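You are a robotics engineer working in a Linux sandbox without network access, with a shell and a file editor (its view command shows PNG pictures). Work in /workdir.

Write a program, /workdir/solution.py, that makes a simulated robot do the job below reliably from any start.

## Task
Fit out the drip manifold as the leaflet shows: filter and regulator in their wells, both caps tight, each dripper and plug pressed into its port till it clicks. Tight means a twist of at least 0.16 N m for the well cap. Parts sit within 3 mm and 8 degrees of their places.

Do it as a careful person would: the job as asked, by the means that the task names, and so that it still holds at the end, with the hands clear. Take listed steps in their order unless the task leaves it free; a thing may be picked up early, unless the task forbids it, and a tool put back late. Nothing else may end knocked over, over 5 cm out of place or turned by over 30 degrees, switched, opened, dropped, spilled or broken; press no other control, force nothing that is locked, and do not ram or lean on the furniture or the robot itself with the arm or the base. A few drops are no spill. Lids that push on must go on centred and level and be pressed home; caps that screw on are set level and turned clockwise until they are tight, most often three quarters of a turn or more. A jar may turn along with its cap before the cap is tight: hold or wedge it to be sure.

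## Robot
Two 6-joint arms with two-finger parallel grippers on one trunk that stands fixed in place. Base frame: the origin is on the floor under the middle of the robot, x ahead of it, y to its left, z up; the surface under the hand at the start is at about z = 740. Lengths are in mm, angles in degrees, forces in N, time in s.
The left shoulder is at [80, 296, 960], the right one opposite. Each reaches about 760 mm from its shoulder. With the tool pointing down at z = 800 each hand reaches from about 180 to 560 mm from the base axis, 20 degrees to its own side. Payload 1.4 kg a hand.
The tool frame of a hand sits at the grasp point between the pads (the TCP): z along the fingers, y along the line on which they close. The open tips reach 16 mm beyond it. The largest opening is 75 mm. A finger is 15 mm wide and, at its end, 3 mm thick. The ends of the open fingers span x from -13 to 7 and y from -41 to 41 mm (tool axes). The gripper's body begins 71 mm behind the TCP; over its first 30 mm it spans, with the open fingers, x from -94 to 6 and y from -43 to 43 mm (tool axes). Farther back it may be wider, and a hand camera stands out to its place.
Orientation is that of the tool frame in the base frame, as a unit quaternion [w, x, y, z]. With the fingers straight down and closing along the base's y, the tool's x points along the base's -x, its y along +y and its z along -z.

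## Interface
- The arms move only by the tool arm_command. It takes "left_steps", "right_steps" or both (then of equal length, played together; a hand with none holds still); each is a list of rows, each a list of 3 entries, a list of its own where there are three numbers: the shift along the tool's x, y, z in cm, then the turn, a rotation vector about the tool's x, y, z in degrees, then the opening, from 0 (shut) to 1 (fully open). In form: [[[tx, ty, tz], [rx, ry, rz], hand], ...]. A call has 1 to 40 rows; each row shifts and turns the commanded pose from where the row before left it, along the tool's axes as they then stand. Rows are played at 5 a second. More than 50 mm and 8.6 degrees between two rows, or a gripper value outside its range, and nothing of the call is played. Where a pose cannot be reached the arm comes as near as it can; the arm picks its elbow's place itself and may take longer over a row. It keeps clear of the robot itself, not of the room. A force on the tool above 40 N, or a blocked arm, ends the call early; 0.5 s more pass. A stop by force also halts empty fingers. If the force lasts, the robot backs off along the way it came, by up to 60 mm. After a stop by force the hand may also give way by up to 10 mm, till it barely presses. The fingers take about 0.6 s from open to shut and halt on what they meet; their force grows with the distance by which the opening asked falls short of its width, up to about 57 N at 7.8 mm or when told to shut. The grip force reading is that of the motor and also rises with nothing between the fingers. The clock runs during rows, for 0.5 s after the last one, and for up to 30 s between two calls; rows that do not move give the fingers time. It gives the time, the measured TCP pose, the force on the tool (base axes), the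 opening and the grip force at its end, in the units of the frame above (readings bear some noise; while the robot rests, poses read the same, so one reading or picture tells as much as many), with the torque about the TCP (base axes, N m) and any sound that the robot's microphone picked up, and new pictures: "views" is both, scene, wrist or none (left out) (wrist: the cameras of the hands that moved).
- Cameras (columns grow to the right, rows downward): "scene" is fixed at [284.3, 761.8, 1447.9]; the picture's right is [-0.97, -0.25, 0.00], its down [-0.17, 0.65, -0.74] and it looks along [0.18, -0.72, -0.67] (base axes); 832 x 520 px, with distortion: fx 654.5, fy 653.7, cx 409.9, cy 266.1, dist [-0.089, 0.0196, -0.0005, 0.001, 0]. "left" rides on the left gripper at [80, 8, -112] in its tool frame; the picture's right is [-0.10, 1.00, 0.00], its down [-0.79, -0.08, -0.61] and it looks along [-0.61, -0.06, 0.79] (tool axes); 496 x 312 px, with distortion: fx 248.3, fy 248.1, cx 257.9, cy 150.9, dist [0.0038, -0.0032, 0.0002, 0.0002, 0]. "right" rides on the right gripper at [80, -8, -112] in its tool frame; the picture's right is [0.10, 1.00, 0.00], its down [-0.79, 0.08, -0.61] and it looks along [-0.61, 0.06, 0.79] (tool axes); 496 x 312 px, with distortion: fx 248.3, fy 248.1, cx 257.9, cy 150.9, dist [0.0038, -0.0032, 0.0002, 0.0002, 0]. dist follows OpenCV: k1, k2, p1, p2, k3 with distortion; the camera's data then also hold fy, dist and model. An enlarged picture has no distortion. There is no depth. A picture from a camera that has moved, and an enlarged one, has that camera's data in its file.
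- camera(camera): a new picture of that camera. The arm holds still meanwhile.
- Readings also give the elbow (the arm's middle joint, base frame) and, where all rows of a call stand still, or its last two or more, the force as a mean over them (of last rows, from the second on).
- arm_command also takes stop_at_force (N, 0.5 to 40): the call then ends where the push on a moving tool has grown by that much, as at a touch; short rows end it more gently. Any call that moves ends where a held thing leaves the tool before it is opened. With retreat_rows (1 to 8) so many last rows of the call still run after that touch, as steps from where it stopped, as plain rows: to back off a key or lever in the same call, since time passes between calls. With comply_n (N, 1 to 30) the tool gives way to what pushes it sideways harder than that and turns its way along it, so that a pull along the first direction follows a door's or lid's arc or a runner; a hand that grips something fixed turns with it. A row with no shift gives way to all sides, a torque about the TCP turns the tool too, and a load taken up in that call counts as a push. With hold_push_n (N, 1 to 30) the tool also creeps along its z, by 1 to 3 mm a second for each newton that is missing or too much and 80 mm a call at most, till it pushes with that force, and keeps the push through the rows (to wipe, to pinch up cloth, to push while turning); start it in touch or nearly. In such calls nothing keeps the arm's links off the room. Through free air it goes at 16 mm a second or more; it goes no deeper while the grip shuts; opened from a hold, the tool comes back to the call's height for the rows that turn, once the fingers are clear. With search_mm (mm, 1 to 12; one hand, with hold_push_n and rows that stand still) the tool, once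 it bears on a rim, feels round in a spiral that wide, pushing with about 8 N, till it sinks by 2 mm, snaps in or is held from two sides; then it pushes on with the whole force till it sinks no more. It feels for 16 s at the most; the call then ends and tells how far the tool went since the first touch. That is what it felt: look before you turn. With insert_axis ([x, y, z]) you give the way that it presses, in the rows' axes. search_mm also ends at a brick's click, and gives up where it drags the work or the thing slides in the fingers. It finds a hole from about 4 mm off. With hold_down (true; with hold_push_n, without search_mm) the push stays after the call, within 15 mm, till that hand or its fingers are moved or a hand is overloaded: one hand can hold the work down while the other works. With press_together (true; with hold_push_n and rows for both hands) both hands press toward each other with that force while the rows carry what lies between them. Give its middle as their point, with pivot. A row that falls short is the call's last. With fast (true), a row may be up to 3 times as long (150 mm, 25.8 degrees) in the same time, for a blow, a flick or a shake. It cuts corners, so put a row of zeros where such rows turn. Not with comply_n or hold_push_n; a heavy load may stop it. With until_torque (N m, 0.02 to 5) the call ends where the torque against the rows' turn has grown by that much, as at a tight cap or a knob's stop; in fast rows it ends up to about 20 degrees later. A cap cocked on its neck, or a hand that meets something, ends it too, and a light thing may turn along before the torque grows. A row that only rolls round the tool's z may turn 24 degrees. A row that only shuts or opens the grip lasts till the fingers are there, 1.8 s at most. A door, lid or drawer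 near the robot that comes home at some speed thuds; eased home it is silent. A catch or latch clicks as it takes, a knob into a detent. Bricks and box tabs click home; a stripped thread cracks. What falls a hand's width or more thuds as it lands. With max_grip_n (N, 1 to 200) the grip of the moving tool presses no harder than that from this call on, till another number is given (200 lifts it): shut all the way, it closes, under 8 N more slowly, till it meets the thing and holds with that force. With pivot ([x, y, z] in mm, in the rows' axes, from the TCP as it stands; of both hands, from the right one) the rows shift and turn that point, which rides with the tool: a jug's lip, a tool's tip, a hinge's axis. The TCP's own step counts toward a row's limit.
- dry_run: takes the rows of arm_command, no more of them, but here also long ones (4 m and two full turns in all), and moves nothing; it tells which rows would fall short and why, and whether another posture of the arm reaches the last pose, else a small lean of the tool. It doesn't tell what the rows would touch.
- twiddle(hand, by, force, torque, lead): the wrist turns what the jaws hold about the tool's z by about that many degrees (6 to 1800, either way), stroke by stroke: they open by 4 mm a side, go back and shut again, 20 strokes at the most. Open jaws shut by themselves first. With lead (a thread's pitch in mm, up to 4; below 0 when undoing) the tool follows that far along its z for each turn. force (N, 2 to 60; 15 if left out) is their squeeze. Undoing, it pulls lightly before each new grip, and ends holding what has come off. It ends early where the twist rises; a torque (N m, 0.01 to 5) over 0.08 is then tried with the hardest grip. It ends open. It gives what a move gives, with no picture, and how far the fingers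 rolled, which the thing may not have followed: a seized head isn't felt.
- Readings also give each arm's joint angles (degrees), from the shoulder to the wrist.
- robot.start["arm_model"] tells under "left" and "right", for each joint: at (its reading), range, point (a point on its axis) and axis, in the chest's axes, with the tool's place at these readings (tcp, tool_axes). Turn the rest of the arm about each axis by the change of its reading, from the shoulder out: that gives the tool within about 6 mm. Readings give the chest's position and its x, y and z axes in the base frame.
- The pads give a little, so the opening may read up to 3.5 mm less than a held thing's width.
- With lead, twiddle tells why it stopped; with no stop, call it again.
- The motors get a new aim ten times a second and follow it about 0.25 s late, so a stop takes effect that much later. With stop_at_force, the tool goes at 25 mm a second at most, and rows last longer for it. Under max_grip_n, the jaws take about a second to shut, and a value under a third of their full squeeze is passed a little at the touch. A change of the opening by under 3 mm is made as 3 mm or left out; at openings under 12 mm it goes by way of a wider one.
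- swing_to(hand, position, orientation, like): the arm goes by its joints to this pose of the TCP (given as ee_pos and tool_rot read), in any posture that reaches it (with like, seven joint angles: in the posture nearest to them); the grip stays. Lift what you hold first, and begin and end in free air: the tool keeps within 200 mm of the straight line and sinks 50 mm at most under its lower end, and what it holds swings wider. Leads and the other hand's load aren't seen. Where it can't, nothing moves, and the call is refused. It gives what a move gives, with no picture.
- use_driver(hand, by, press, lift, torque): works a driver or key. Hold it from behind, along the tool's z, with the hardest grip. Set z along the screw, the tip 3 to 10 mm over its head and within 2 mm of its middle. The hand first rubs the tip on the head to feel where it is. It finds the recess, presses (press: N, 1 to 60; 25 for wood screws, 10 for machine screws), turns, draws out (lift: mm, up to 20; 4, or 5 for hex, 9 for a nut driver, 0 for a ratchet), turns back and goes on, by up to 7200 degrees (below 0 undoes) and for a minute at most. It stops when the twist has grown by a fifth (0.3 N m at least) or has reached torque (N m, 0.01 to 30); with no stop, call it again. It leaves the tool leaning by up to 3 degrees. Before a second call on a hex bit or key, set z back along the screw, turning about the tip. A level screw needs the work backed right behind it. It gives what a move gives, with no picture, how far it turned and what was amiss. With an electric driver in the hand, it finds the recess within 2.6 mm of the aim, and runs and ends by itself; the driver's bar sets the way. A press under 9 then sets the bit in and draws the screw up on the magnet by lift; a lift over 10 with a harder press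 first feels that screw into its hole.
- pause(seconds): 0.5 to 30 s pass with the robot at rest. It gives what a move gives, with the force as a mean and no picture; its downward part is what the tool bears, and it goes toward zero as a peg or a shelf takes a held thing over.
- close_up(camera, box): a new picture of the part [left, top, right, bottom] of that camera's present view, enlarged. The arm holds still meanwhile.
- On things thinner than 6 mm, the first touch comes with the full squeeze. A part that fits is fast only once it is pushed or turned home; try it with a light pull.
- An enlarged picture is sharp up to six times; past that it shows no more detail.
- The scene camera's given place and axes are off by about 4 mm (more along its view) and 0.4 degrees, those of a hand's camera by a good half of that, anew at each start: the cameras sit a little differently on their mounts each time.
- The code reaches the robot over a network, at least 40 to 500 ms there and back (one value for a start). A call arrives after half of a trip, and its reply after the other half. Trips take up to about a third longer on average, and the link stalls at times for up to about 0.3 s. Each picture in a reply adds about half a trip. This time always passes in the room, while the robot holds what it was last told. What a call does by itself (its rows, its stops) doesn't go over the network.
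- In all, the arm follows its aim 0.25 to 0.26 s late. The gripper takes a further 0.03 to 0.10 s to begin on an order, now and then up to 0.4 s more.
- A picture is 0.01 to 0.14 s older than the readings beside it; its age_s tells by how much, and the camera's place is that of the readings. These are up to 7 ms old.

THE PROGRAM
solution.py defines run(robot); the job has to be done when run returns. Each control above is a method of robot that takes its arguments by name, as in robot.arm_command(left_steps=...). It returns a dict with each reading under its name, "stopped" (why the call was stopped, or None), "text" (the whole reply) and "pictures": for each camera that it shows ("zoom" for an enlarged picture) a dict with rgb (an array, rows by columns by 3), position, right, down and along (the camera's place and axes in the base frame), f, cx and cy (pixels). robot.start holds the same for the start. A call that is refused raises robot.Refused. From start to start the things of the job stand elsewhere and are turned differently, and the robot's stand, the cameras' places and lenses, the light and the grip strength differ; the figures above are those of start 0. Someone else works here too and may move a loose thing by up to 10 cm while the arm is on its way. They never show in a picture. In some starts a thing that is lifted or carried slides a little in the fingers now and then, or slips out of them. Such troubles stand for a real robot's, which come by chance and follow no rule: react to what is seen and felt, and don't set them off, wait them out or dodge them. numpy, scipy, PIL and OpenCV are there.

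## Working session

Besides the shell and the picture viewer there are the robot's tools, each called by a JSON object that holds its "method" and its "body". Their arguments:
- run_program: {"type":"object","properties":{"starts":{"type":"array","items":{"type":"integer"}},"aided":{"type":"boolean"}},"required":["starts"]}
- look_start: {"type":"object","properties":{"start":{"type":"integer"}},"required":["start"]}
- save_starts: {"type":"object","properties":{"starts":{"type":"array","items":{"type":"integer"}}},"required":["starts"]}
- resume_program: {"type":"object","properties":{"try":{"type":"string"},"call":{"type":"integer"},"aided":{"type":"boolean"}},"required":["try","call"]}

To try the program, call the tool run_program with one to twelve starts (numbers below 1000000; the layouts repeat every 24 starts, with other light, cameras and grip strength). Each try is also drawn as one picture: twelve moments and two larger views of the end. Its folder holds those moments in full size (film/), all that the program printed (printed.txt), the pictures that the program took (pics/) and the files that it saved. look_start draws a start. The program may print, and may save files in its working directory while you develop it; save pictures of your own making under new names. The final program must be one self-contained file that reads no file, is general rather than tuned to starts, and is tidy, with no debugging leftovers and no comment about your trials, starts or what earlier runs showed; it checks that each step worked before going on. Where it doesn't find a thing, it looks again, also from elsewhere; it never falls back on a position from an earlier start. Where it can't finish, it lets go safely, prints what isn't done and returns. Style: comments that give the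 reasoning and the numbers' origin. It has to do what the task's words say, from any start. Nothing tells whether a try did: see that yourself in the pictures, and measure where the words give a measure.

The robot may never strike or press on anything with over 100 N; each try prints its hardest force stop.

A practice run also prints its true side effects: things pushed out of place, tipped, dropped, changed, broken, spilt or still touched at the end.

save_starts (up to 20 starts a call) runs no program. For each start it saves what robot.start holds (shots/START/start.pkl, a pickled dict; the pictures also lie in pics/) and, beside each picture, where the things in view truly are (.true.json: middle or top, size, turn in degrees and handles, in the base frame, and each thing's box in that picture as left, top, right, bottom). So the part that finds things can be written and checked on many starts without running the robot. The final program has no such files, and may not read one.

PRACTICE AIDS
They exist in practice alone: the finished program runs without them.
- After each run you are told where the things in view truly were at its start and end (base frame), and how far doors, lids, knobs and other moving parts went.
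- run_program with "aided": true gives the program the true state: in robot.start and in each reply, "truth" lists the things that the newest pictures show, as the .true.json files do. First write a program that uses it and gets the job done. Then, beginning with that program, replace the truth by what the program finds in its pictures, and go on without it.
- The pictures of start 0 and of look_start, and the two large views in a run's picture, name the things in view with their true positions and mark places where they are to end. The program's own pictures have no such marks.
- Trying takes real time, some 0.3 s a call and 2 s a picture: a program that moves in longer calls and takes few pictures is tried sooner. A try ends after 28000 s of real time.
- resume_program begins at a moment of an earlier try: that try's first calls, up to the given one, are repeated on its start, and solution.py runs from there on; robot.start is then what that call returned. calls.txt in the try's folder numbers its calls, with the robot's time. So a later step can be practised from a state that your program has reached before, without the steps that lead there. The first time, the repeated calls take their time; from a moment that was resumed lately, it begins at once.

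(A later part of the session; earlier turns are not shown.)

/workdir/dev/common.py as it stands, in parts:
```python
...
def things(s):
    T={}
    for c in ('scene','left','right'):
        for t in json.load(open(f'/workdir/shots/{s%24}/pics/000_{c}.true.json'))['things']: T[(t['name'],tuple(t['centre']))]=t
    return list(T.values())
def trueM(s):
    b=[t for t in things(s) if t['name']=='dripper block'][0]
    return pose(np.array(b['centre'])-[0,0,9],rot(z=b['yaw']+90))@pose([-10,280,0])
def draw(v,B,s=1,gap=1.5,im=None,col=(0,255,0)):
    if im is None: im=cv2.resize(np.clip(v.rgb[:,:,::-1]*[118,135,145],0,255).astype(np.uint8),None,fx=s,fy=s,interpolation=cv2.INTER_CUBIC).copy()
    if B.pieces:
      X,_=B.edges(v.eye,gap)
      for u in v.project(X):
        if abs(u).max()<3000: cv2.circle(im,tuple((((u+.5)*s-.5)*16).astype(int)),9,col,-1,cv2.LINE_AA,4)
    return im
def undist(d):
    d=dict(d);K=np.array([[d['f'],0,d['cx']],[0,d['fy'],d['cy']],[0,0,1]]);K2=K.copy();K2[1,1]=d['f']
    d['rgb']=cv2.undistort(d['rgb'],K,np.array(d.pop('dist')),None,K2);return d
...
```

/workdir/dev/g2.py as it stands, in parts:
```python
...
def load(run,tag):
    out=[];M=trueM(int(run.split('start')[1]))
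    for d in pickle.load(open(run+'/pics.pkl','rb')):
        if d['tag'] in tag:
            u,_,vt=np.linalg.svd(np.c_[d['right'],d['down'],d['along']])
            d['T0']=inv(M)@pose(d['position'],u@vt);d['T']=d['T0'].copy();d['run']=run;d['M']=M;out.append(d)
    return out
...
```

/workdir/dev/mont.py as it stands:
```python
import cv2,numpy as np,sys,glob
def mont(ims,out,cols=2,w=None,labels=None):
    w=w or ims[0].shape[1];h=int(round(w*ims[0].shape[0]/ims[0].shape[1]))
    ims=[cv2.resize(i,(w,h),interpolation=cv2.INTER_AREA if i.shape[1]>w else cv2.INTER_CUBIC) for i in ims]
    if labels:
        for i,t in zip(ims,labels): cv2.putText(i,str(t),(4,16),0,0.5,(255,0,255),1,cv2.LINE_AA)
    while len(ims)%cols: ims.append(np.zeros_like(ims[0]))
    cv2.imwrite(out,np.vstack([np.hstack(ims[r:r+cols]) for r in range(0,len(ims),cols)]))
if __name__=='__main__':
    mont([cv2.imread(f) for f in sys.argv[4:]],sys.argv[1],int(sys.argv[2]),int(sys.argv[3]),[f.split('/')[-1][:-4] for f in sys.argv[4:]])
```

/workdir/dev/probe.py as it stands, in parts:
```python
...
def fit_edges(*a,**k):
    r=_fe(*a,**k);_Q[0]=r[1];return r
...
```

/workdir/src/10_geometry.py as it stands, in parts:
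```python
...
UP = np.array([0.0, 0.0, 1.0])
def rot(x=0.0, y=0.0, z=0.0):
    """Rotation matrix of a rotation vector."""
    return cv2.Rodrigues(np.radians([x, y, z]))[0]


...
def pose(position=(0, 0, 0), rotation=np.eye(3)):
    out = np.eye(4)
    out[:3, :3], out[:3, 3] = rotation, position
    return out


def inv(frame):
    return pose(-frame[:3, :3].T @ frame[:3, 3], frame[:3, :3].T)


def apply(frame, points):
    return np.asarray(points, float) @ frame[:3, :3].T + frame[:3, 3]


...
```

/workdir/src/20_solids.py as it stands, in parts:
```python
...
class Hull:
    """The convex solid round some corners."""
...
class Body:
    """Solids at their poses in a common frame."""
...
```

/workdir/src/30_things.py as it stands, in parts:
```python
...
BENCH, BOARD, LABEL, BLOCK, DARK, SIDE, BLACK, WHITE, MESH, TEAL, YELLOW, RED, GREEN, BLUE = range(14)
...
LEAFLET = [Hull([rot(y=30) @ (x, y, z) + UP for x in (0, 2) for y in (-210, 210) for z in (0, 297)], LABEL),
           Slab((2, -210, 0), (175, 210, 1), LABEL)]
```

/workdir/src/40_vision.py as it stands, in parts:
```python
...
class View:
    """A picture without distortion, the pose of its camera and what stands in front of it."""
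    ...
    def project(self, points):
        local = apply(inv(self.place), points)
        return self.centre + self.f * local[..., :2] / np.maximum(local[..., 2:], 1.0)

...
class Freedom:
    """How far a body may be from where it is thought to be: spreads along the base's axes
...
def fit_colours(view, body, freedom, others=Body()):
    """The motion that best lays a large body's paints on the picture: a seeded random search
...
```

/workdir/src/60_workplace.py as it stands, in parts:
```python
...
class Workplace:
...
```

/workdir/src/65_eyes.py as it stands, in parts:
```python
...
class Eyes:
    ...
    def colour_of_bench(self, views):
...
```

```bash
cd /workdir && cat src/65_eyes.py; cat dev/build.py dev/ed.py dev/common.py dev/probe.py dev/x0.py dev/x3.py
```

```text
# --------------------------------------------------------------------------------------
# Looking: finding the things, and finding out by how much the arms' readings are off.
# --------------------------------------------------------------------------------------

KINDS = [FILTER, REGULATOR, CAP, RED_DRIPPER, GREEN_DRIPPER, BLUE_DRIPPER, PLUG]
WORK_ZONE = np.array([370, 580])    # half the size of the bench that is searched, in the manifold's frame
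GOOD_FIT = 0.5      # share of a model's edges that a picture must bear out


class Eyes:
    def __init__(self, place):
        self.place, self.robot = place, place.robot
        self.scene_pose, self.bench_colour = camera_pose(self.robot.start["pictures"]["scene"]), np.ones(3)
        self.sightings = []

    def scene(self, points=None):
        return View(close_up(self.robot, "scene", self.scene_pose, points), self.scene_pose, self.bench_colour)

    def colour_of_bench(self, views):
        colours = []
        for view in views:
            pixels = view.grid(6)[0]
            points = on_level(view, pixels, BENCH_Z)
            bare = ((abs(points[:, :2] - (450, 0)) < (230, 480)).all(1) & view.shows(points)
                    & ~self.place.things().hides(view.eye, points))
            colours.append(view.rgb[pixels[bare, 1], pixels[bare, 0]])
        return np.median(np.vstack(colours), axis=0)

    def find_manifold(self, view):
        """The board's colour gives its middle and its length; the whole model tells which end is which."""
        found = [patch for patch, _ in patches(view, BOARD, BENCH_Z + BOARD_TOP) if norm(patch[0, :2]) < 900]
        if not found:
            return
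        first = found[0].mean(0)
        points = np.vstack([patch for patch in found if norm(patch.mean(0) - first) < 200])
        middle = np.r_[cv2.minAreaRect(points[:, :2].astype(np.float32))[0], BENCH_Z]
        yaw, best = heading(np.linalg.svd(points - points.mean(0), full_matrices=False)[2][0]), GOOD_FIT
        for guess in (pose(middle, rot(z=yaw + turn)) for turn in (90, -90)):
            guess = fit_colours(view, Body(MANIFOLD + PIPE, guess), Freedom(middle, (30, 30, 0.1), (0.01, 0.01, 8))) @ guess
            motion, quality = fit_edges([view], Body(MANIFOLD, guess), Freedom(middle, 5, (0.3, 0.3, 2)),
                                        Body(PIPE, guess), reach=5, gap=4)
            if quality > best:
                best, self.place.manifold = quality, motion @ guess

    def in_reach(self, point):
        """Whether a point is on the stretch of bench round the manifold that the arms can get at."""
        return (abs(apply(inv(self.place.manifold), point)[:2]) < WORK_ZONE).all()

    def find_leaflet(self, view):
        """It stands somewhere behind the manifold. The wall is as pale as it is, so the edges decide."""
        self.place.leaflet, fits = None, []
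        guess, others = self.place.manifold @ pose((225, 0, 0)), self.place.things()
        freedom = Freedom(guess[:3, 3], (80, 80, 0.1), (0.01, 0.01, 5))
        guess = fit_colours(view, Body(LEAFLET, guess), freedom, others) @ guess
        for along in (0, -30, 30, -60, 60):
            start = guess @ pose((0, along, 0))
            motion, quality = fit_edges([view], Body(LEAFLET, start), freedom, others, reach=25, gap=5)
            fits.append((quality, motion @ start))
        self.place.leaflet = max(fits, key=lambda fit: fit[0])[1]

    def find_block(self, view):
        others = self.place.things(but=[DRIPPER_BLOCK])
        for patch, area in patches(view, BLOCK, BENCH_Z + 14, others):
            if area > 4000 and self.in_reach(patch.mean(0)):
                middle, size, turn = cv2.minAreaRect(patch[:, :2].astype(np.float32))
                guess = pose((*middle, BENCH_Z), rot(z=turn + 90 * (size[0] < size[1])))
                freedom = Freedom(guess[:3, 3], (8, 8, 0.1), (0.01, 0.01, 4))
                start = fit_colours(view, Body(DRIPPER_BLOCK, guess), freedom, others)
                motion, quality = fit_edges([view], Body(DRIPPER_BLOCK, guess), freedom, others, 4, 3, start)
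                if quality > GOOD_FIT or self.place.block is None:
                    self.place.block = motion @ guess

    def sight_manifold(self, view, freedom, others, rough=False):
        """Put a picture's camera where the manifold in it says that it is. Tells whether that worked."""
        body = Body(MANIFOLD, self.place.manifold)
        start = fit_colours(view, body + Body(PIPE, self.place.manifold), freedom) if rough else np.eye(4)
        motion, quality = fit_edges([view], body, freedom, others, 3, 2.5, start)
        if quality > GOOD_FIT:
            view.place = inv(motion) @ view.place
        return quality > GOOD_FIT

    def sight_from_postures(self, arm):
        """Look at the manifold from postures that differ as much as can be, each with another opening.
        The fingers' outlines tell how the camera sits on the hand."""
        place = self.place
        targets = apply(place.manifold, [(0, -60, BODY_TOP), (0, 40, BODY_TOP)])
        choice = np.array([joints for target in targets for joints in place.viewpoints(arm, target, 290)])
        taken, views, states = [choice[abs(choice - arm.joints).max(1).argmin()]], [], []
        for _ in range(5):
            taken.append(choice[norm(choice[:, None] - taken).min(1).argmax()])
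        for joints, width in zip(sorted(taken, key=lambda joints: joints[5]), (15, 75, 30, 60, 15, 75)):
            arm.opening = width
            place.travel(arm, joints)
            views.append(arm.look())
            states.append((arm.read - arm.slack, arm.tool, arm.width))
        arm.bench_colour = self.colour_of_bench(views)
        for view in views:
            view.rgb /= arm.bench_colour
        arm.mount = fit_mount(views, [width for _, _, width in states], arm.mount)
        for view, (read, tool, width) in zip(views, states):
            view.place, view.cover = tool @ arm.mount, arm.cover(width)
            if self.sight_manifold(view, Freedom(tool[:3, 3], 8, 3), place.things(but=[MANIFOLD]), rough=True):
                self.sightings.append((arm, read, view.place @ inv(arm.mount)))

    def calibrate(self):
        """Find the joints' offsets, the links' sag, what is left of the cameras' errors
        and the manifold's pose, so that all sightings agree."""
        place = self.place
        manifold, mount = Freedom(place.manifold[:3, 3], (8, 8, 0.5), (0.05, 0.05, 0.5)), Freedom(np.zeros(3), 0.6, 0.3)

        def misfit(unknowns):
            misses = []
            for arm, (offsets, sag, camera) in zip(place.arms, unknowns[6:].reshape(2, 3, 6)):
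                arm.offsets, arm.sag = offsets * (1, 2, 2, 2.5, 1.5, 3.5), SAG * (1 + 0.6 * sag)
                misses += [inv(manifold.motion(unknowns[:6]) @ seen) @ forward(arm.side, read + arm.misreading(read))[6]
                           @ mount.motion(camera) for by, read, seen in self.sightings if by is arm]
            # The play in the joints leaves about 0.6 mm and 0.2 degrees unexplained.
            return np.r_[np.ravel([(miss[:3, 3] / 0.6, rotvec(miss) / 0.2) for miss in misses]), unknowns]

        best = least_squares(misfit, np.zeros(42), ftol=1e-3).x
        best = least_squares(misfit, best, loss="soft_l1", f_scale=2, ftol=1e-3).x
        misfit(best)
        for arm, (_, _, camera) in zip(place.arms, best[6:].reshape(2, 3, 6)):
            arm.mount = mount.motion(camera) @ arm.mount
        self.scene_pose = manifold.motion(best[:6]) @ self.scene_pose
        place.shift(manifold.motion(best[:6]))

    def missing(self):
        return [kind for kind in KINDS if sum(part.kind is kind for part in self.place.parts) < kind.count]

    def spot_parts(self, look, points=None):
        """Add the missing parts that a camera sees. Each patch of a part's colour and about its size
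        is checked in an enlarged picture. Gives the spots that stay in doubt."""
        place, doubts = self.place, []
        view = even_out(look(points), place.things())
        for paint in {kind.paint for kind in self.missing()}:
            for patch, area in patches(view, paint, BENCH_Z + 12, place.things()):
                spot = patch.mean(0)
                likely = [kind for kind in self.missing() if kind.paint == paint and 0.5 < area / kind.radius ** 2 < 14]
                if not likely or not self.in_reach(spot) or place.things().hides(view.eye, spot[None])[0]:
                    continue
                near = even_out(look(cube(spot, max(kind.height for kind in likely))), place.things())
                found, quality, kind = max(((*fit_resting_part(near, kind, spot, place.things()), kind) for kind in likely),
                                           key=lambda fit: fit[1])
                if quality > GOOD_FIT:
                    place.parts.append(Part(kind, found))
                else:
                    doubts.append(spot)
        return doubts

    def survey(self):
        """Look over the bench with the scene camera, a quarter at a time."""
        doubts = []
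        for arm in self.place.arms:
            self.place.travel(arm, parked(arm))
        for corner in cube(0, np.r_[WORK_ZONE, 0])[::2]:
            if self.missing():
                quarter = cube(0.45 * corner + 25 * UP, 0.55 * abs(corner) + 25 * UP)
                doubts += self.spot_parts(self.scene, apply(self.place.manifold, quarter))
        return doubts

    def face(self, target, distance, arms=None):
        """Bring a hand's camera to look down on a point. Gives the arm, or None if none can."""
        for arm in sorted(arms or self.place.arms, key=lambda arm: norm(target - shoulder(arm.side))):
            for joints in self.place.viewpoints(arm, target, distance, steep=True)[:1]:
                arm.opening = 75
                self.place.travel(arm, joints)
                return arm

    def sweep(self, doubts):
        """Seek what is still missing with the hands' cameras: first where it may have been seen, then all over."""
        spots = [(x, y, 10) for y in (-200, 0, 200, -400, 400) for x in (0, 170, -200)]
        for spot in doubts[:4] + list(apply(self.place.manifold, spots)):
            arm = self.missing() and self.face(spot, 300)
            if arm:
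                self.spot_parts(arm.look)

    def get_bearings(self):
        place = self.place
        for arm in place.arms:
            place.travel(arm, parked(arm))
        view = self.scene()
        self.bench_colour = self.colour_of_bench([view])
        view.rgb /= self.bench_colour
        self.find_manifold(view)
        if place.manifold is None:
            raise Setback("the manifold is nowhere to be seen")
        # The manifold lies flat on the bench, so whatever else the fit says is the camera's error.
        level = pose((*place.manifold[:2, 3], BENCH_Z), rot(z=heading(place.manifold[:, 0])))
        self.scene_pose, place.manifold = level @ inv(place.manifold) @ self.scene_pose, level
        near = self.scene(apply(level, cube(30 * UP, np.array([85, 195, 35]))))
        self.sight_manifold(near, Freedom(level[:3, 3], 4, 0.4), place.things(but=[MANIFOLD]))
        self.scene_pose = view.place = near.place
        self.find_leaflet(view)
        self.find_block(view)
        doubts = self.survey()
        for arm in place.arms[::-1]:
            self.sight_from_postures(arm)
        self.calibrate()
        self.sweep(doubts)


def fit_mount(views, widths, mount):
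    """The camera's pose in the tool frame. To fit one motion to pictures of different openings,
    each picture gets its own pair of fingers."""
    for view in views:
        view.place, view.cover = mount, GRIPPER_RAIL.moved(inv(mount))
    motion = fit_edges(views, [fingers(width, 3) for width in widths], Freedom(np.zeros(3), 3, 0.05), reach=4, gap=1)[0]
    return inv(motion) @ mount


import sys,glob
s=''.join(open(f).read() for f in sorted(glob.glob('/workdir/src/[0-9]*.py')))
for f in sys.argv[1:]: s+='\n'+open('/workdir/dev/'+f+'.py').read()
open('/workdir/solution.py','w').write(s.rstrip()+'\n')
compile(s,'solution.py','exec');print(len(s.splitlines()),'lines')
def sub(f,old,new,n=1):
    import glob
    f=glob.glob(f'/workdir/src/{f}*.py')[0] if f[0].isdigit() else '/workdir/dev/'+f+'.py'
    s=open(f).read();assert s.count(old)>=1,('missing',f,old[:60]);assert n==0 or s.count(old)==n,('count',s.count(old),old[:60])
    open(f,'w').write(s.replace(old,new))
def between(f,a,b,new):
    import glob
    f=glob.glob(f'/workdir/src/{f}*.py')[0] if f[0].isdigit() else '/workdir/dev/'+f+'.py'
    s=open(f).read();i=s.index(a);j=s.index(b,i+1) if b else len(s)
    open(f,'w').write(s[:i]+new+s[j:])
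import pickle,json,glob,sys,time,os
for _f in sorted(glob.glob('/workdir/src/[0-9]*.py')): exec(compile(open(_f).read(),_f,'exec'))
from mont import mont
np.set_printoptions(precision=2,suppress=True,linewidth=170)
def things(s):
    T={}
    for c in ('scene','left','right'):
        for t in json.load(open(f'/workdir/shots/{s%24}/pics/000_{c}.true.json'))['things']: T[(t['name'],tuple(t['centre']))]=t
    return list(T.values())
def trueM(s):
    b=[t for t in things(s) if t['name']=='dripper block'][0]
    return pose(np.array(b['centre'])-[0,0,9],rot(z=b['yaw']+90))@pose([-10,280,0])
def draw(v,B,s=1,gap=1.5,im=None,col=(0,255,0)):
    if im is None: im=cv2.resize(np.clip(v.rgb[:,:,::-1]*[118,135,145],0,255).astype(np.uint8),None,fx=s,fy=s,interpolation=cv2.INTER_CUBIC).copy()
    if B.pieces:
      X,_=B.edges(v.eye,gap)
      for u in v.project(X):
        if abs(u).max()<3000: cv2.circle(im,tuple((((u+.5)*s-.5)*16).astype(int)),9,col,-1,cv2.LINE_AA,4)
    return im
def undist(d):
    d=dict(d);K=np.array([[d['f'],0,d['cx']],[0,d['fy'],d['cy']],[0,0,1]]);K2=K.copy();K2[1,1]=d['f']
    d['rgb']=cv2.undistort(d['rgb'],K,np.array(d.pop('dist')),None,K2);return d
KIND={'red':RED_DRIPPER,'gre':GREEN_DRIPPER,'blu':BLUE_DRIPPER,'bla':PLUG,'mes':FILTER,'pre':REGULATOR,'wel':CAP}
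def _unplain(x):
    if isinstance(x,dict): return {k:_unplain(v) for k,v in x.items()}
    if isinstance(x,tuple) and isinstance(x[0],str) and x[0]=='Freedom':
        f=Freedom.__new__(Freedom);f.__dict__=x[1];return f
    if isinstance(x,tuple) and isinstance(x[0],str) and x[0]=='Body':
        B=Body()
        for n,d,pl in x[1]:
            if n=='Hull': s=Hull(d['c'],d['p'])
            else: s=globals()[n].__new__(globals()[n]);s.__dict__=d
            B.pieces.append((s,pl))
        return B
    return x
def kept(run,tag=None):
    f=open(f'{run}/views.pkl','rb')
    while True:
        try:d=pickle.load(f)
        except EOFError:return
        if tag in(None,d['tag']): d['run']=run;yield _unplain(d)
def view_of(d):
    return View(dict(d,rgb=cv2.imread(d['run']+'/pics/%03d_zoom.png'%d['pic'])[:,:,::-1]),d['place'],d['bench'],d['cover'])
BYNAME={k.name:k for k in KINDS}
# ---- development probe: logs and overlays
import time as _t, os as _os
_N=[0];_ROBOT=[None];_TRUTH={};_NOW=[0.]
def _draw(v,B,gap=1.):
    im=np.clip(v.rgb[:,:,::-1]*[118,135,145],0,255).astype(np.uint8).copy()
    if B.pieces:
        for u in v.project(B.edges(v.eye,gap)[0]):
            if abs(u).max()<3000: cv2.circle(im,tuple((u*16).astype(int)),8,(0,255,0),-1,cv2.LINE_AA,4)
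    return im
def shot(v,B,tag,gap=1.):
    _N[0]+=1;cv2.imwrite('o%03d_%s.jpg'%(_N[0],tag.replace(' ','_')),_draw(v,B,gap));return 'o%03d'%_N[0]
def log(*a): print('%6.1f #%d'%(_NOW[0],_CALLS[0]),*a,file=_LOG,flush=True)
_PIC=[0];_LOG=None;_CALLS=[0]
_KEY={'red dripper':'red dripper','green dripper':'green dripper','blue dripper':'blue dripper','plug':'blanking plug','filter':'mesh filter','regulator':'pressure regulator','cap':'well cap'}
def truth_of(kind,place):
    if place is None: return ''
    m=apply(place,kind.middle);T=[t for t in _TRUTH.get('t') or [] if t['name']==_KEY[kind.name]]
    s='at %s yaw %.0f tilt %.1f'%(m.round(1),heading(place[:,2]),angle(place[:3,2],UP))
    if T:
        t=min(T,key=lambda t:norm(t['centre']-m));s+=' | TRUE err %s yaw %s tilt %s'%((m-t['centre']).round(1),t['yaw'],t['tilt'])
    return s
class _Spy:
    def __init__(s,r): s._r=r;s.start=r.start;s.Refused=r.Refused
    def __getattr__(s,n):
        def f(**k):
            r=getattr(s._r,n)(**k);_CALLS[0]+=1;_NOW[0]=r.get('time',_NOW[0])
            if n=='close_up':_PIC[0]+=1
            if r.get('truth'):_TRUTH['t']=r['truth']
            if n!='close_up':
                e=[x for x in extra(r) if x and not x.startswith('truth')]
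                if e or r['stopped']: log('   <',n,r['stopped'] or '',e)
            return r
        return f
def spy(robot):
    global _LOG
    _LOG=open('log.txt','w');return _Spy(robot)
_frp=fit_resting_part
def fit_resting_part(view,kind,near,others,*a,**k):
    keep('rest',view,kind=kind.name,near=near,others=others)
    p,q=_frp(view,kind,near,others,*a,**k)
    log('rest',kind.name,'q %.2f'%q,truth_of(kind,p),shot(view,kind.at(p) if p is not None else Body(),'rest_%s_%.2f'%(kind.name,q)))
    return p,q
_sm=Eyes.sight_manifold
def _sight(s,view,freedom,others,*a,**k):
    p0=view.place;ok=_sm(s,view,freedom,others,*a,**k);m=view.place@inv(p0)
    log('sight',ok,'q %.2f'%_Q[0],apply(m,freedom.pivot)-freedom.pivot,rotvec(m),shot(view,s.place.things(),'man_%.2f'%_Q[0],2.5));return ok
Eyes.sight_manifold=_sight
_fe=fit_edges;_Q=[0]
def fit_edges(*a,**k):
    r=_fe(*a,**k);_Q[0]=r[1];return r
_vi=View.__init__
def _vinit(s,picture,place,bench,*a,**k):
    _vi(s,picture,place,bench,*a,**k);s._pic=_PIC[0];s._bench=bench
View.__init__=_vinit
def keep(tag,v,**k):
    with open('views.pkl','ab') as f: pickle.dump(_plain(dict(k,tag=tag,n=_N[0]+1,pic=v._pic,bench=v._bench,place=v.place,cover=v.cover,f=v.f,cx=v.centre[0],cy=v.centre[1],truth=_TRUTH.get('t'))),f)
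def _plain(x):
    if isinstance(x,dict): return {k:_plain(v) for k,v in x.items()}
    if isinstance(x,Body): return ('Body',[(type(s).__name__,dict(c=s.hull.points,p=s.paint) if isinstance(s,Hull) else s.__dict__,pl) for s,pl in x.pieces])
    if isinstance(x,Freedom): return ('Freedom',x.__dict__)
    return x
import sys,pickle
np.set_printoptions(precision=2,suppress=True,linewidth=190)
def quiet(): sys.stdout=open('out.txt','w',buffering=1)
def extra(r): return [x for x in r['text'].split('\n') if not x.startswith(('left_','right_','chest','time')) and 'joints allow' not in x]
DOWN=np.diag([-1.,1,-1])
def toolR(az,tilt=0,roll=0): return rot(z=az)@rot(y=-tilt)@DOWN@rot(z=roll)
def jgo(a,q,speed=6):
    if np.ndim(q)==2:
        q,sp=a.solve(q);assert sp>-1,(q,sp)
    q0=a.joints;n=int(abs(q-q0).max()/speed*1.3)+2
    a.follow([q0+(q-q0)*(1-np.cos(np.pi*(i+1)/n))/2 for i in range(n)])
def park(a): jgo(a,np.array([85*OUTWARD[a.side],-5,105,70,0,0.]))
_fm=fit_mount;_D=[]
def fit_mount(views,widths,mount):
    m=_fm(views,widths,mount);log('mount',m[:3,3]-mount[:3,3],_Q[0])
    _D.append([dict(rgb=np.clip(v.rgb*128,0,255).astype(np.uint8),f=v.f,cx=v.centre[0],cy=v.centre[1],w=w,mount=mount) for v,w in zip(views,widths)]);return m
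def run(robot):
    robot=spy(robot);W=Workplace(robot);E=Eyes(W);t0=_t.process_time()
    E.get_bearings()
    log('cpu',_t.process_time()-t0,'parts',len(W.parts),'manifold',W.manifold[:3,3],rotvec(W.manifold),'block',W.block[:3,3],'leaflet',apply(W.leaflet,[74,0,128]))
    for a in W.arms: log(a.offsets,a.sag)
    for a,read,seen in E.sightings:
        m=inv(W.manifold@seen)@forward(a.side,read+a.misreading(read))[6];log('res',m[:3,3],rotvec(m))
    v=E.scene(apply(W.leaflet@pose(rotation=rot(y=30)),cube(np.array([0,0,148.]),np.array([1,215,152]))))
    src=v.project(apply(W.leaflet@pose(rotation=rot(y=30)),[[0,210,297],[0,-210,297],[0,-210,0],[0,210,0]]))
    cv2.imwrite('leaflet.jpg',cv2.warpPerspective(_draw(v,Body()),cv2.getPerspectiveTransform(np.float32(src),np.float32([[0,0],[840,0],[840,594],[0,594]])),(840,594)))
    for a in W.arms[::-1]:
      for p in W.parts:
        if (p.middle[1]>0)!=(a.side=='left'):continue
        V=W.viewpoints(a,p.middle,220)
        if not V: log('no view',p.middle);continue
        W.travel(a,V[0]);v=a.look(cube(p.middle,p.kind.height*.5+14));fit_resting_part(v,p.kind,p.middle,W.things([p]))
    pickle.dump(_D,open('fing.pkl','wb'))
```

View /workdir/start0/pics/000_scene.png

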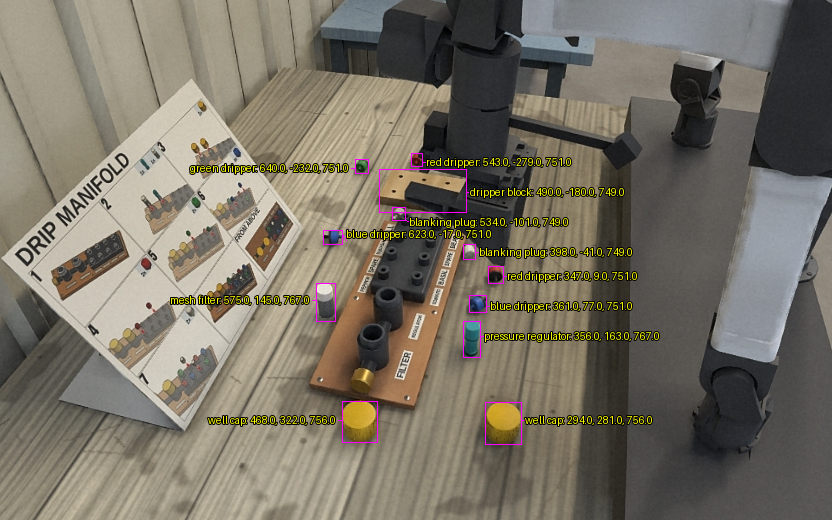

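```bash
cd /workdir && ls runs/011_start0 | head -20; ls runs/011_start0 | wc -l; python dev/mont.py v/a.jpg 2 800 runs/011_start17/leaflet.jpg runs/011_start4/leaflet.jpg; python - <<'E'
import json
d=json.load(open('shots/0/pics/000_scene.true.json'))
for t in d['things']: print(t)
print({k:v for k,v in d.items() if k!='things'})
E
```

```text
calls.txt
film
film.png
fing.pkl
leaflet.jpg
log.txt
o001_man_0.78.jpg
o002_rest_filter_0.19.jpg
o003_rest_filter_0.81.jpg
o004_rest_plug_0.00.jpg
o005_rest_plug_0.29.jpg
o006_rest_plug_0.12.jpg
o007_rest_regulator_0.70.jpg
o008_rest_red_dripper_0.89.jpg
o009_rest_red_dripper_0.93.jpg
o010_rest_green_dripper_0.89.jpg
o011_rest_green_dripper_0.90.jpg
o012_rest_blue_dripper_0.88.jpg
o013_rest_blue_dripper_0.84.jpg
o014_rest_cap_0.54.jpg
99
{'name': 'mesh filter', 'centre': [575.0, 145.0, 767.0], 'size': [24.0, 24.0, 55.0], 'yaw': -97.0, 'tilt': 0, 'foot_top_z': [740.0, 795.0], 'box': [316, 283, 335, 321]}
{'name': 'pressure regulator', 'centre': [356.0, 163.0, 767.0], 'size': [20.0, 20.0, 55.0], 'yaw': 32.0, 'tilt': 0, 'foot_top_z': [740.0, 795.0], 'box': [463, 321, 480, 357]}
{'name': 'well cap', 'centre': [468.0, 322.0, 756.0], 'size': [42.0, 42.0, 32.0], 'yaw': -89.0, 'tilt': 0, 'foot_top_z': [740.0, 772.0], 'box': [342, 401, 377, 442]}
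{'name': 'well cap', 'centre': [294.0, 281.0, 756.0], 'size': [42.0, 42.0, 32.0], 'yaw': -178.0, 'tilt': 0, 'foot_top_z': [740.0, 772.0], 'box': [485, 402, 521, 444]}
{'name': 'red dripper', 'centre': [347.0, 9.0, 751.0], 'size': [22.0, 22.0, 31.0], 'yaw': -76.0, 'tilt': 90, 'foot_top_z': [740.0, 762.0], 'box': [488, 266, 503, 283]}
{'name': 'blue dripper', 'centre': [361.0, 77.0, 751.0], 'size': [22.0, 22.0, 31.0], 'yaw': 53.0, 'tilt': 90, 'foot_top_z': [740.0, 762.0], 'box': [469, 295, 486, 312]}
{'name': 'blanking plug', 'centre': [398.0, -41.0, 749.0], 'size': [18.0, 18.0, 25.0], 'yaw': -164.0, 'tilt': 90, 'foot_top_z': [736.0, 761.0], 'box': [463, 244, 475, 259]}
{'name': 'green dripper', 'centre': [349.0, -55.0, 751.0], 'size': [22.0, 22.0, 31.0], 'yaw': 92.0, 'tilt': 90, 'foot_top_z': [740.0, 762.0]}
{'name': 'green dripper', 'centre': [640.0, -232.0, 751.0], 'size': [22.0, 22.0, 31.0], 'yaw': 83.0, 'tilt': 90, 'foot_top_z': [740.0, 762.0], 'box': [355, 159, 368, 173]}
{'name': 'blanking plug', 'centre': [534.0, -101.0, 749.0], 'size': [18.0, 18.0, 25.0], 'yaw': 73.0, 'tilt': 90, 'foot_top_z': [740.0, 758.0], 'box': [392, 207, 405, 220]}
{'name': 'red dripper', 'centre': [543.0, -279.0, 751.0], 'size': [22.0, 22.0, 31.0], 'yaw': 90.0, 'tilt': 90, 'foot_top_z': [740.0, 762.0], 'box': [411, 153, 422, 166]}
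{'name': 'blue dripper', 'centre': [623.0, -17.0, 751.0], 'size': [22.0, 22.0, 31.0], 'yaw': -165.0, 'tilt': 90, 'foot_top_z': [740.0, 762.0], 'box': [323, 230, 342, 244]}
{'name': 'dripper block', 'centre': [490.0, -180.0, 749.0], 'size': [88.0, 176.0, 18.0], 'yaw': -90.0, 'tilt': 0, 'foot_top_z': [740.0, 758.0], 'box': [379, 169, 466, 212]}
{'time_s': 0.0}
```

View /workdir/v/a.jpg

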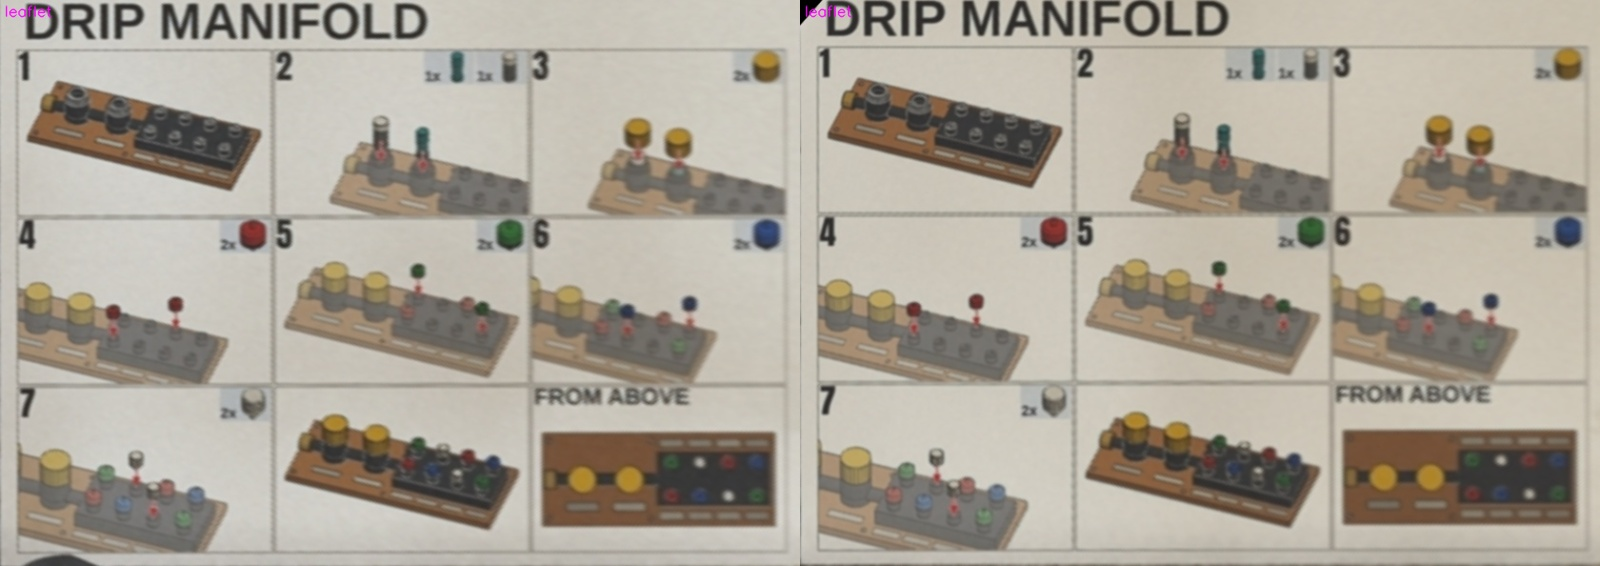

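```bash
cd /workdir && grep -E "sight|mount|cpu|\[ ?-?[0-9].*\] \[" runs/011_start17/log.txt | grep -v " res " | cut -c1-200 | head -24; grep rest runs/011_start17/log.txt | grep dripper | cut -c1-170 | head -14; cat runs/011_start8/log.txt | head; cat runs/011_start8/printed.txt | tail -5
```

```text
  10.5 #4 sight True q 0.89 [-2.34  6.88  7.33] [ 0.18 -0.18  0.22] o001
  89.2 #41 mount [ 0.22 -1.39 -0.1 ] 0.5002544529262086
  89.2 #41 sight True q 0.84 [ -1.11 -17.62  -6.02] [-1.51  2.15 -2.76] o023
  89.2 #41 sight True q 0.77 [-9.97 -4.56  4.69] [-0.24  4.69 -2.59] o024
  89.2 #41 sight True q 0.82 [ -6.92  -7.34 -10.22] [-0.25  5.23 -1.51] o025
  89.2 #41 sight True q 0.82 [ -6.78 -11.2   -0.26] [-0.87  4.87 -2.77] o026
  89.2 #41 sight True q 0.83 [  2.05 -17.44  -2.59] [-0.62  2.64 -2.5 ] o027
  89.2 #41 sight True q 0.85 [-3.69 -7.74 -1.38] [ 1.05  4.63 -2.87] o028
 132.2 #54 mount [-0.21 -1.29  1.47] 0.6235588972431078
 132.2 #54 sight True q 0.88 [-2.5   8.67  0.54] [1.03 1.35 0.57] o029
 132.2 #54 sight True q 0.74 [-6.89  1.11  1.34] [-0.76  1.93  0.35] o030
 132.2 #54 sight True q 0.86 [-4.22  5.95 -6.74] [ 1.84  1.83 -0.26] o031
 132.2 #54 sight True q 0.85 [-7.29  4.61  3.18] [1.04 2.03 0.3 ] o032
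 132.2 #54 sight True q 0.78 [-7.88 -0.63  2.48] [0.04 1.67 0.27] o033
 132.2 #54 sight True q 0.86 [-2.61  7.74 -0.85] [2.22 0.79 0.24] o034
 267.2 #126 cpu 56.505693273999995 parts 10 manifold [463.21  46.95 740.42] [-0.03  0.32 -0.61] block [ 471.54 -233.82  740.52] leaflet [768.2  -58.86 866.8 ]
 267.2 #126 [-0.13 -0.27  0.37  2.27 -0.45  0.07] [0.   0.05 0.08 0.24 0.   0.  ]
 267.2 #126 [-1.3   0.    0.48  3.72  1.65  2.19] [0.   0.02 0.08 0.16 0.   0.  ]
  10.5 #11 rest red dripper q 0.91 at [ 558.4 -106.   750.9] yaw 93 tilt 90.0 | TRUE err [-12.6  -1.   -0.1] yaw 94.0 tilt 90 o008
  10.5 #12 rest red dripper q 0.82 at [ 332.6 -271.1  751. ] yaw -133 tilt 90.0 | TRUE err [-13.4  -0.1  -0. ] yaw -133.0 tilt 90 o009
  10.5 #13 rest green dripper q 0.87 at [ 544.4 -143.7  751. ] yaw -95 tilt 90.0 | TRUE err [-12.6  -0.7  -0. ] yaw -95.0 tilt 90 o010
  10.5 #14 rest green dripper q 0.86 at [ 599.7 -271.6  751. ] yaw -42 tilt 90.0 | TRUE err [-13.3  -0.6  -0. ] yaw -42.0 tilt 90 o011
  10.5 #15 rest blue dripper q 0.92 at [332.5  16.4 751. ] yaw 70 tilt 90.0 | TRUE err [-12.5  -0.6  -0. ] yaw 71.0 tilt 90 o012
  10.5 #16 rest blue dripper q 0.87 at [367.8 -91.1 750.9] yaw 153 tilt 90.0 | TRUE err [-12.2  -1.1  -0.1] yaw 153.0 tilt 90 o013
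 278.6 #130 rest red dripper q 0.85 at [ 554.6 -110.6  749.9] yaw 93 tilt 89.9 | TRUE err [-16.4  -5.6  -1.1] yaw 94.0 tilt 90 o063
 283.1 #132 rest red dripper q 0.85 at [ 324.5 -272.   751.2] yaw -133 tilt 89.9 | TRUE err [-21.5  -1.    0.2] yaw -133.0 tilt 90 o064
 286.6 #134 rest green dripper q 0.91 at [ 537.4 -147.   750.1] yaw -95 tilt 90.0 | TRUE err [-19.6  -4.   -0.9] yaw -95.0 tilt 90 o065
 289.5 #136 rest green dripper q 0.78 at [ 590.3 -272.6  750.1] yaw -42 tilt 90.0 | TRUE err [-22.7  -1.6  -0.9] yaw -42.0 tilt 90 o066
 293.7 #138 rest blue dripper q 0.88 at [364.8 -92.  751.8] yaw 153 tilt 89.9 | TRUE err [-15.2  -2.    0.8] yaw 153.0 tilt 90 o067
 311.7 #145 rest blue dripper q 0.88 at [327.2  15.8 751.3] yaw 70 tilt 90.1 | TRUE err [-17.8  -1.2   0.3] yaw 71.0 tilt 90 o070
    E.get_bearings()
    ~~~~~~~~~~~~~~^^
  File "solution.py", line 1183, in get_bearings
    raise Setback("the manifold is nowhere to be seen")
<run_path>.Setback: the manifold is nowhere to be seen
```

```bash
cd /workdir && rm -f v/a.jpg; python dev/mont.py v/a.jpg 4 480 $(for i in $(seq 0 23); do echo shots/$i/pics/000_scene.png; done); python - <<'E'
import json
for i in range(24):
    d=json.load(open(f'shots/{i}/pics/000_scene.json'));print(i,[round(x) for x in d['position']],round(d.get('f',d.get('fx'))),end=' | ')
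E
```

```text
0 [284, 762, 1448] 654 | 1 [42, -773, 1395] 557 | 2 [244, 712, 1480] 632 | 3 [58, 778, 1528] 554 | 4 [658, 435, 1416] 622 | 5 [132, -741, 1415] 520 | 6 [150, -623, 1412] 553 | 7 [148, 1112, 1583] 654 | 8 [25, -1581, 1783] 654 | 9 [324, 699, 1434] 547 | 10 [111, -784, 1470] 558 | 11 [72, 797, 1570] 611 | 12 [256, -566, 1626] 593 | 13 [286, 676, 1532] 571 | 14 [6, 1039, 1702] 654 | 15 [244, -758, 1528] 562 | 16 [230, 806, 1482] 526 | 17 [35, 1016, 1614] 654 | 18 [63, 922, 1720] 654 | 19 [68, -461, 1655] 542 | 20 [333, 542, 1682] 492 | 21 [-181, -1421, 1802] 654 | 22 [733, 466, 1857] 654 | 23 [55, 803, 1401] 643 | 
```

View /workdir/v/a.jpg

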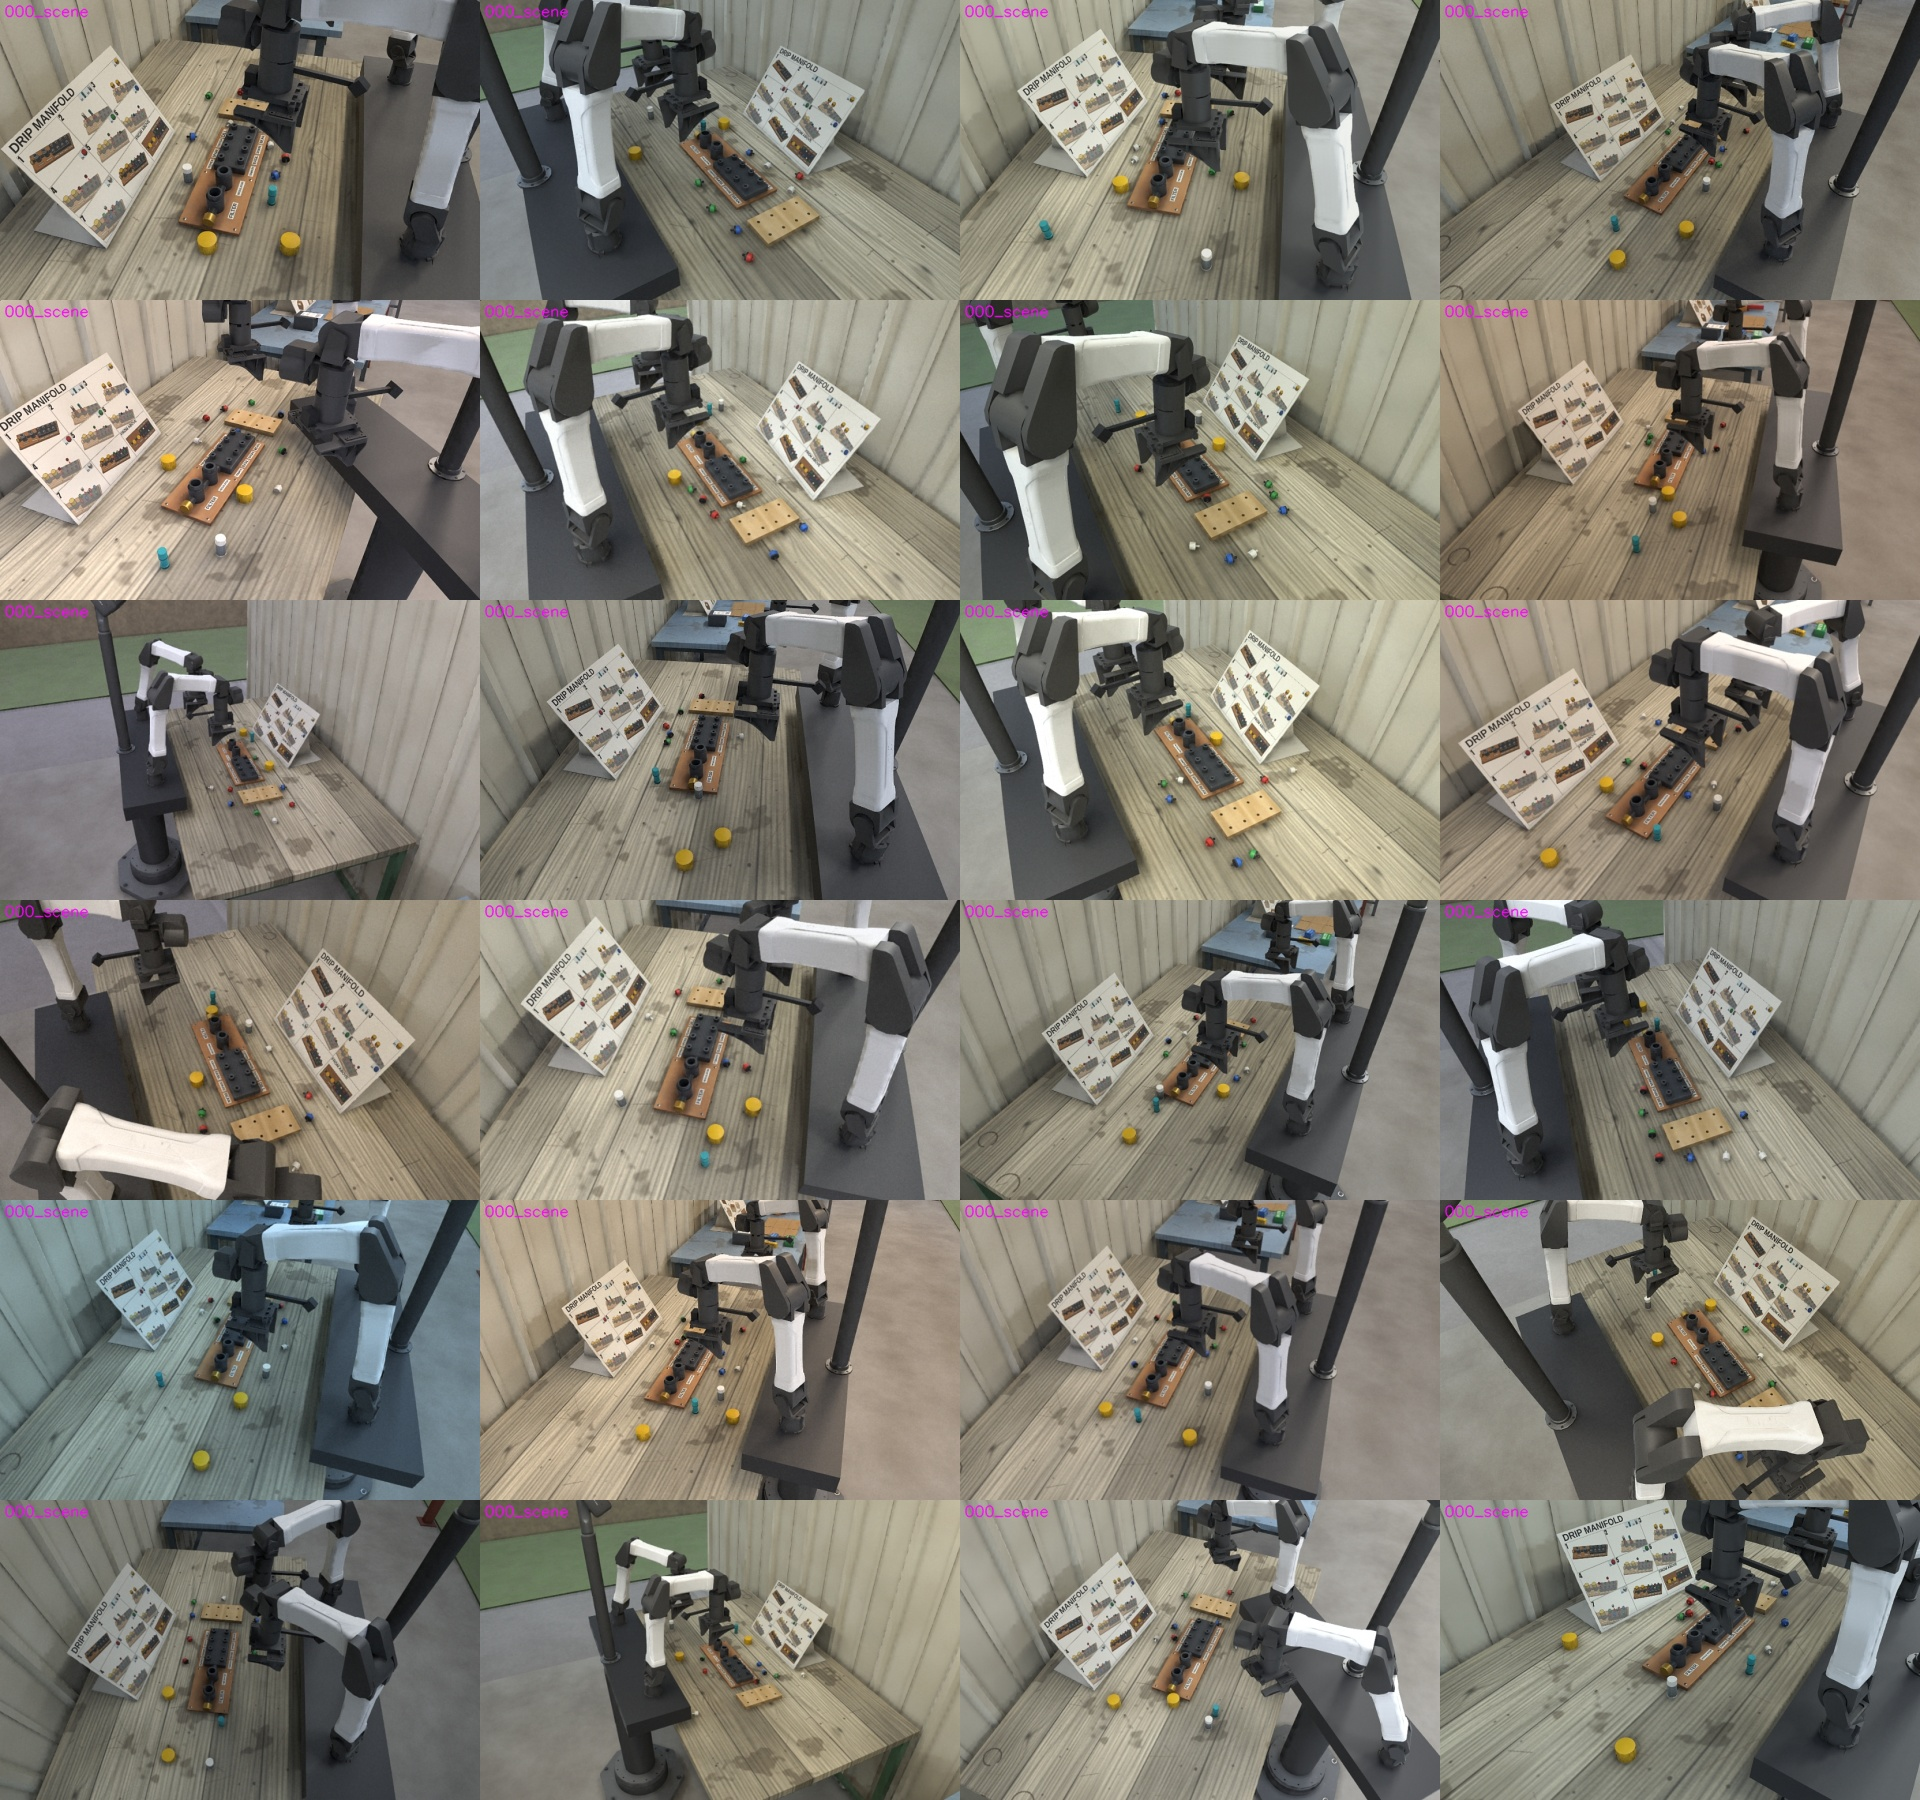

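```bash
cd /workdir && export OMP_NUM_THREADS=1 OPENBLAS_NUM_THREADS=1 && cat > dev/t1.py <<'E'
from common import *
class R: pass
def card(u0,u1,v0,v1,lift,paint):
    return Hull([rot(y=30) @ (x, y, z) + UP for x in (-lift, 2) for y in (u0, u1) for z in (v0, v1)], paint)
PICS=[card(-195,-75,20,68,.2,BOARD),card(-185,-135,29,59,.4,DARK),card(-50,50,35,70,.2,BOARD),card(85,185,190,225,.2,BOARD)]
ims=[]
for s in range(24):
    st=pickle.load(open(f'/workdir/shots/{s}/start.pkl','rb'))
    r=R();r.start=st;W=Workplace(r);E=Eyes(W);W.manifold=trueM(s)
    d=undist(st['pictures']['scene']);v=View(d,E.scene_pose,np.ones(3));v.rgb/=E.colour_of_bench([v])
    T=[t for t in things(s) if 'leaflet' in t['name'] or 'sheet' in t['name'] or 'card' in t['name']]
    guess, others = W.manifold @ pose((225, 0, 0)), W.things()
    freedom = Freedom(guess[:3, 3], (40, 90, 0.1), (0.01, 0.01, 5))
    B=LEAFLET+PICS
    g1 = fit_colours(v, Body(B, guess), freedom, others) @ guess
    f2=Freedom(g1[:3, 3], (15, 20, 0.1), (0.01, 0.01, 3))
    g2 = fit_colours(v, Body(B, g1), f2, others) @ g1
    m,q=fit_edges([v],Body(LEAFLET,g2),f2,others,reach=15,gap=5);g3=m@g2
    print(s,[ (apply(g,[74,0,128])-T[0]['centre'])[:2].round() if T else None for g in (g1,g2,g3)],round(q,2),(inv(W.manifold)@g3)[:2,3].round())
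    im=draw(v,Body(B,g3),gap=6);c=v.project(apply(g3,[74,0,128])).astype(int)
    ims.append(cv2.getRectSubPix(im,(340,340),tuple(map(float,c))))
cv2.imwrite('/workdir/v/a.jpg',np.vstack([np.hstack(ims[i:i+6]) for i in range(0,24,6)]))
E
cd dev && rm -f ../v/a.jpg && time python t1.py
```

```text
0 [None, None, None] 0.38 [205.  70.]
1 [None, None, None] 0.66 [227.  39.]
2 [None, None, None] 0.65 [ 201. -114.]
3 [None, None, None] 0.75 [181. -44.]
4 [None, None, None] 0.36 [257. 112.]
5 [None, None, None] 0.58 [231. -69.]
6 [None, None, None] 0.64 [234.  78.]
7 [None, None, None] 0.62 [273.  24.]
8 [None, None, None] 0.61 [208.  98.]
9 [None, None, None] 0.65 [222. -50.]
10 [None, None, None] 0.65 [184.  62.]
11 [None, None, None] 0.67 [231. 122.]
12 [None, None, None] 0.47 [ 226. -111.]
13 [None, None, None] 0.32 [ 265. -114.]
14 [None, None, None] 0.44 [254. 120.]
15 [None, None, None] 0.63 [184.  82.]
16 [None, None, None] 0.59 [ 268. -109.]
17 [None, None, None] 0.92 [212. -98.]
18 [None, None, None] 0.65 [ 225. -112.]
19 [None, None, None] 0.61 [241.  83.]
20 [None, None, None] 0.59 [232. -45.]
21 [None, None, None] 0.65 [251.  23.]
22 [None, None, None] 0.65 [242.  47.]
23 [None, None, None] 0.66 [239. -72.]
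real	0m21.653s
user	0m20.546s
sys	0m1.137s
```

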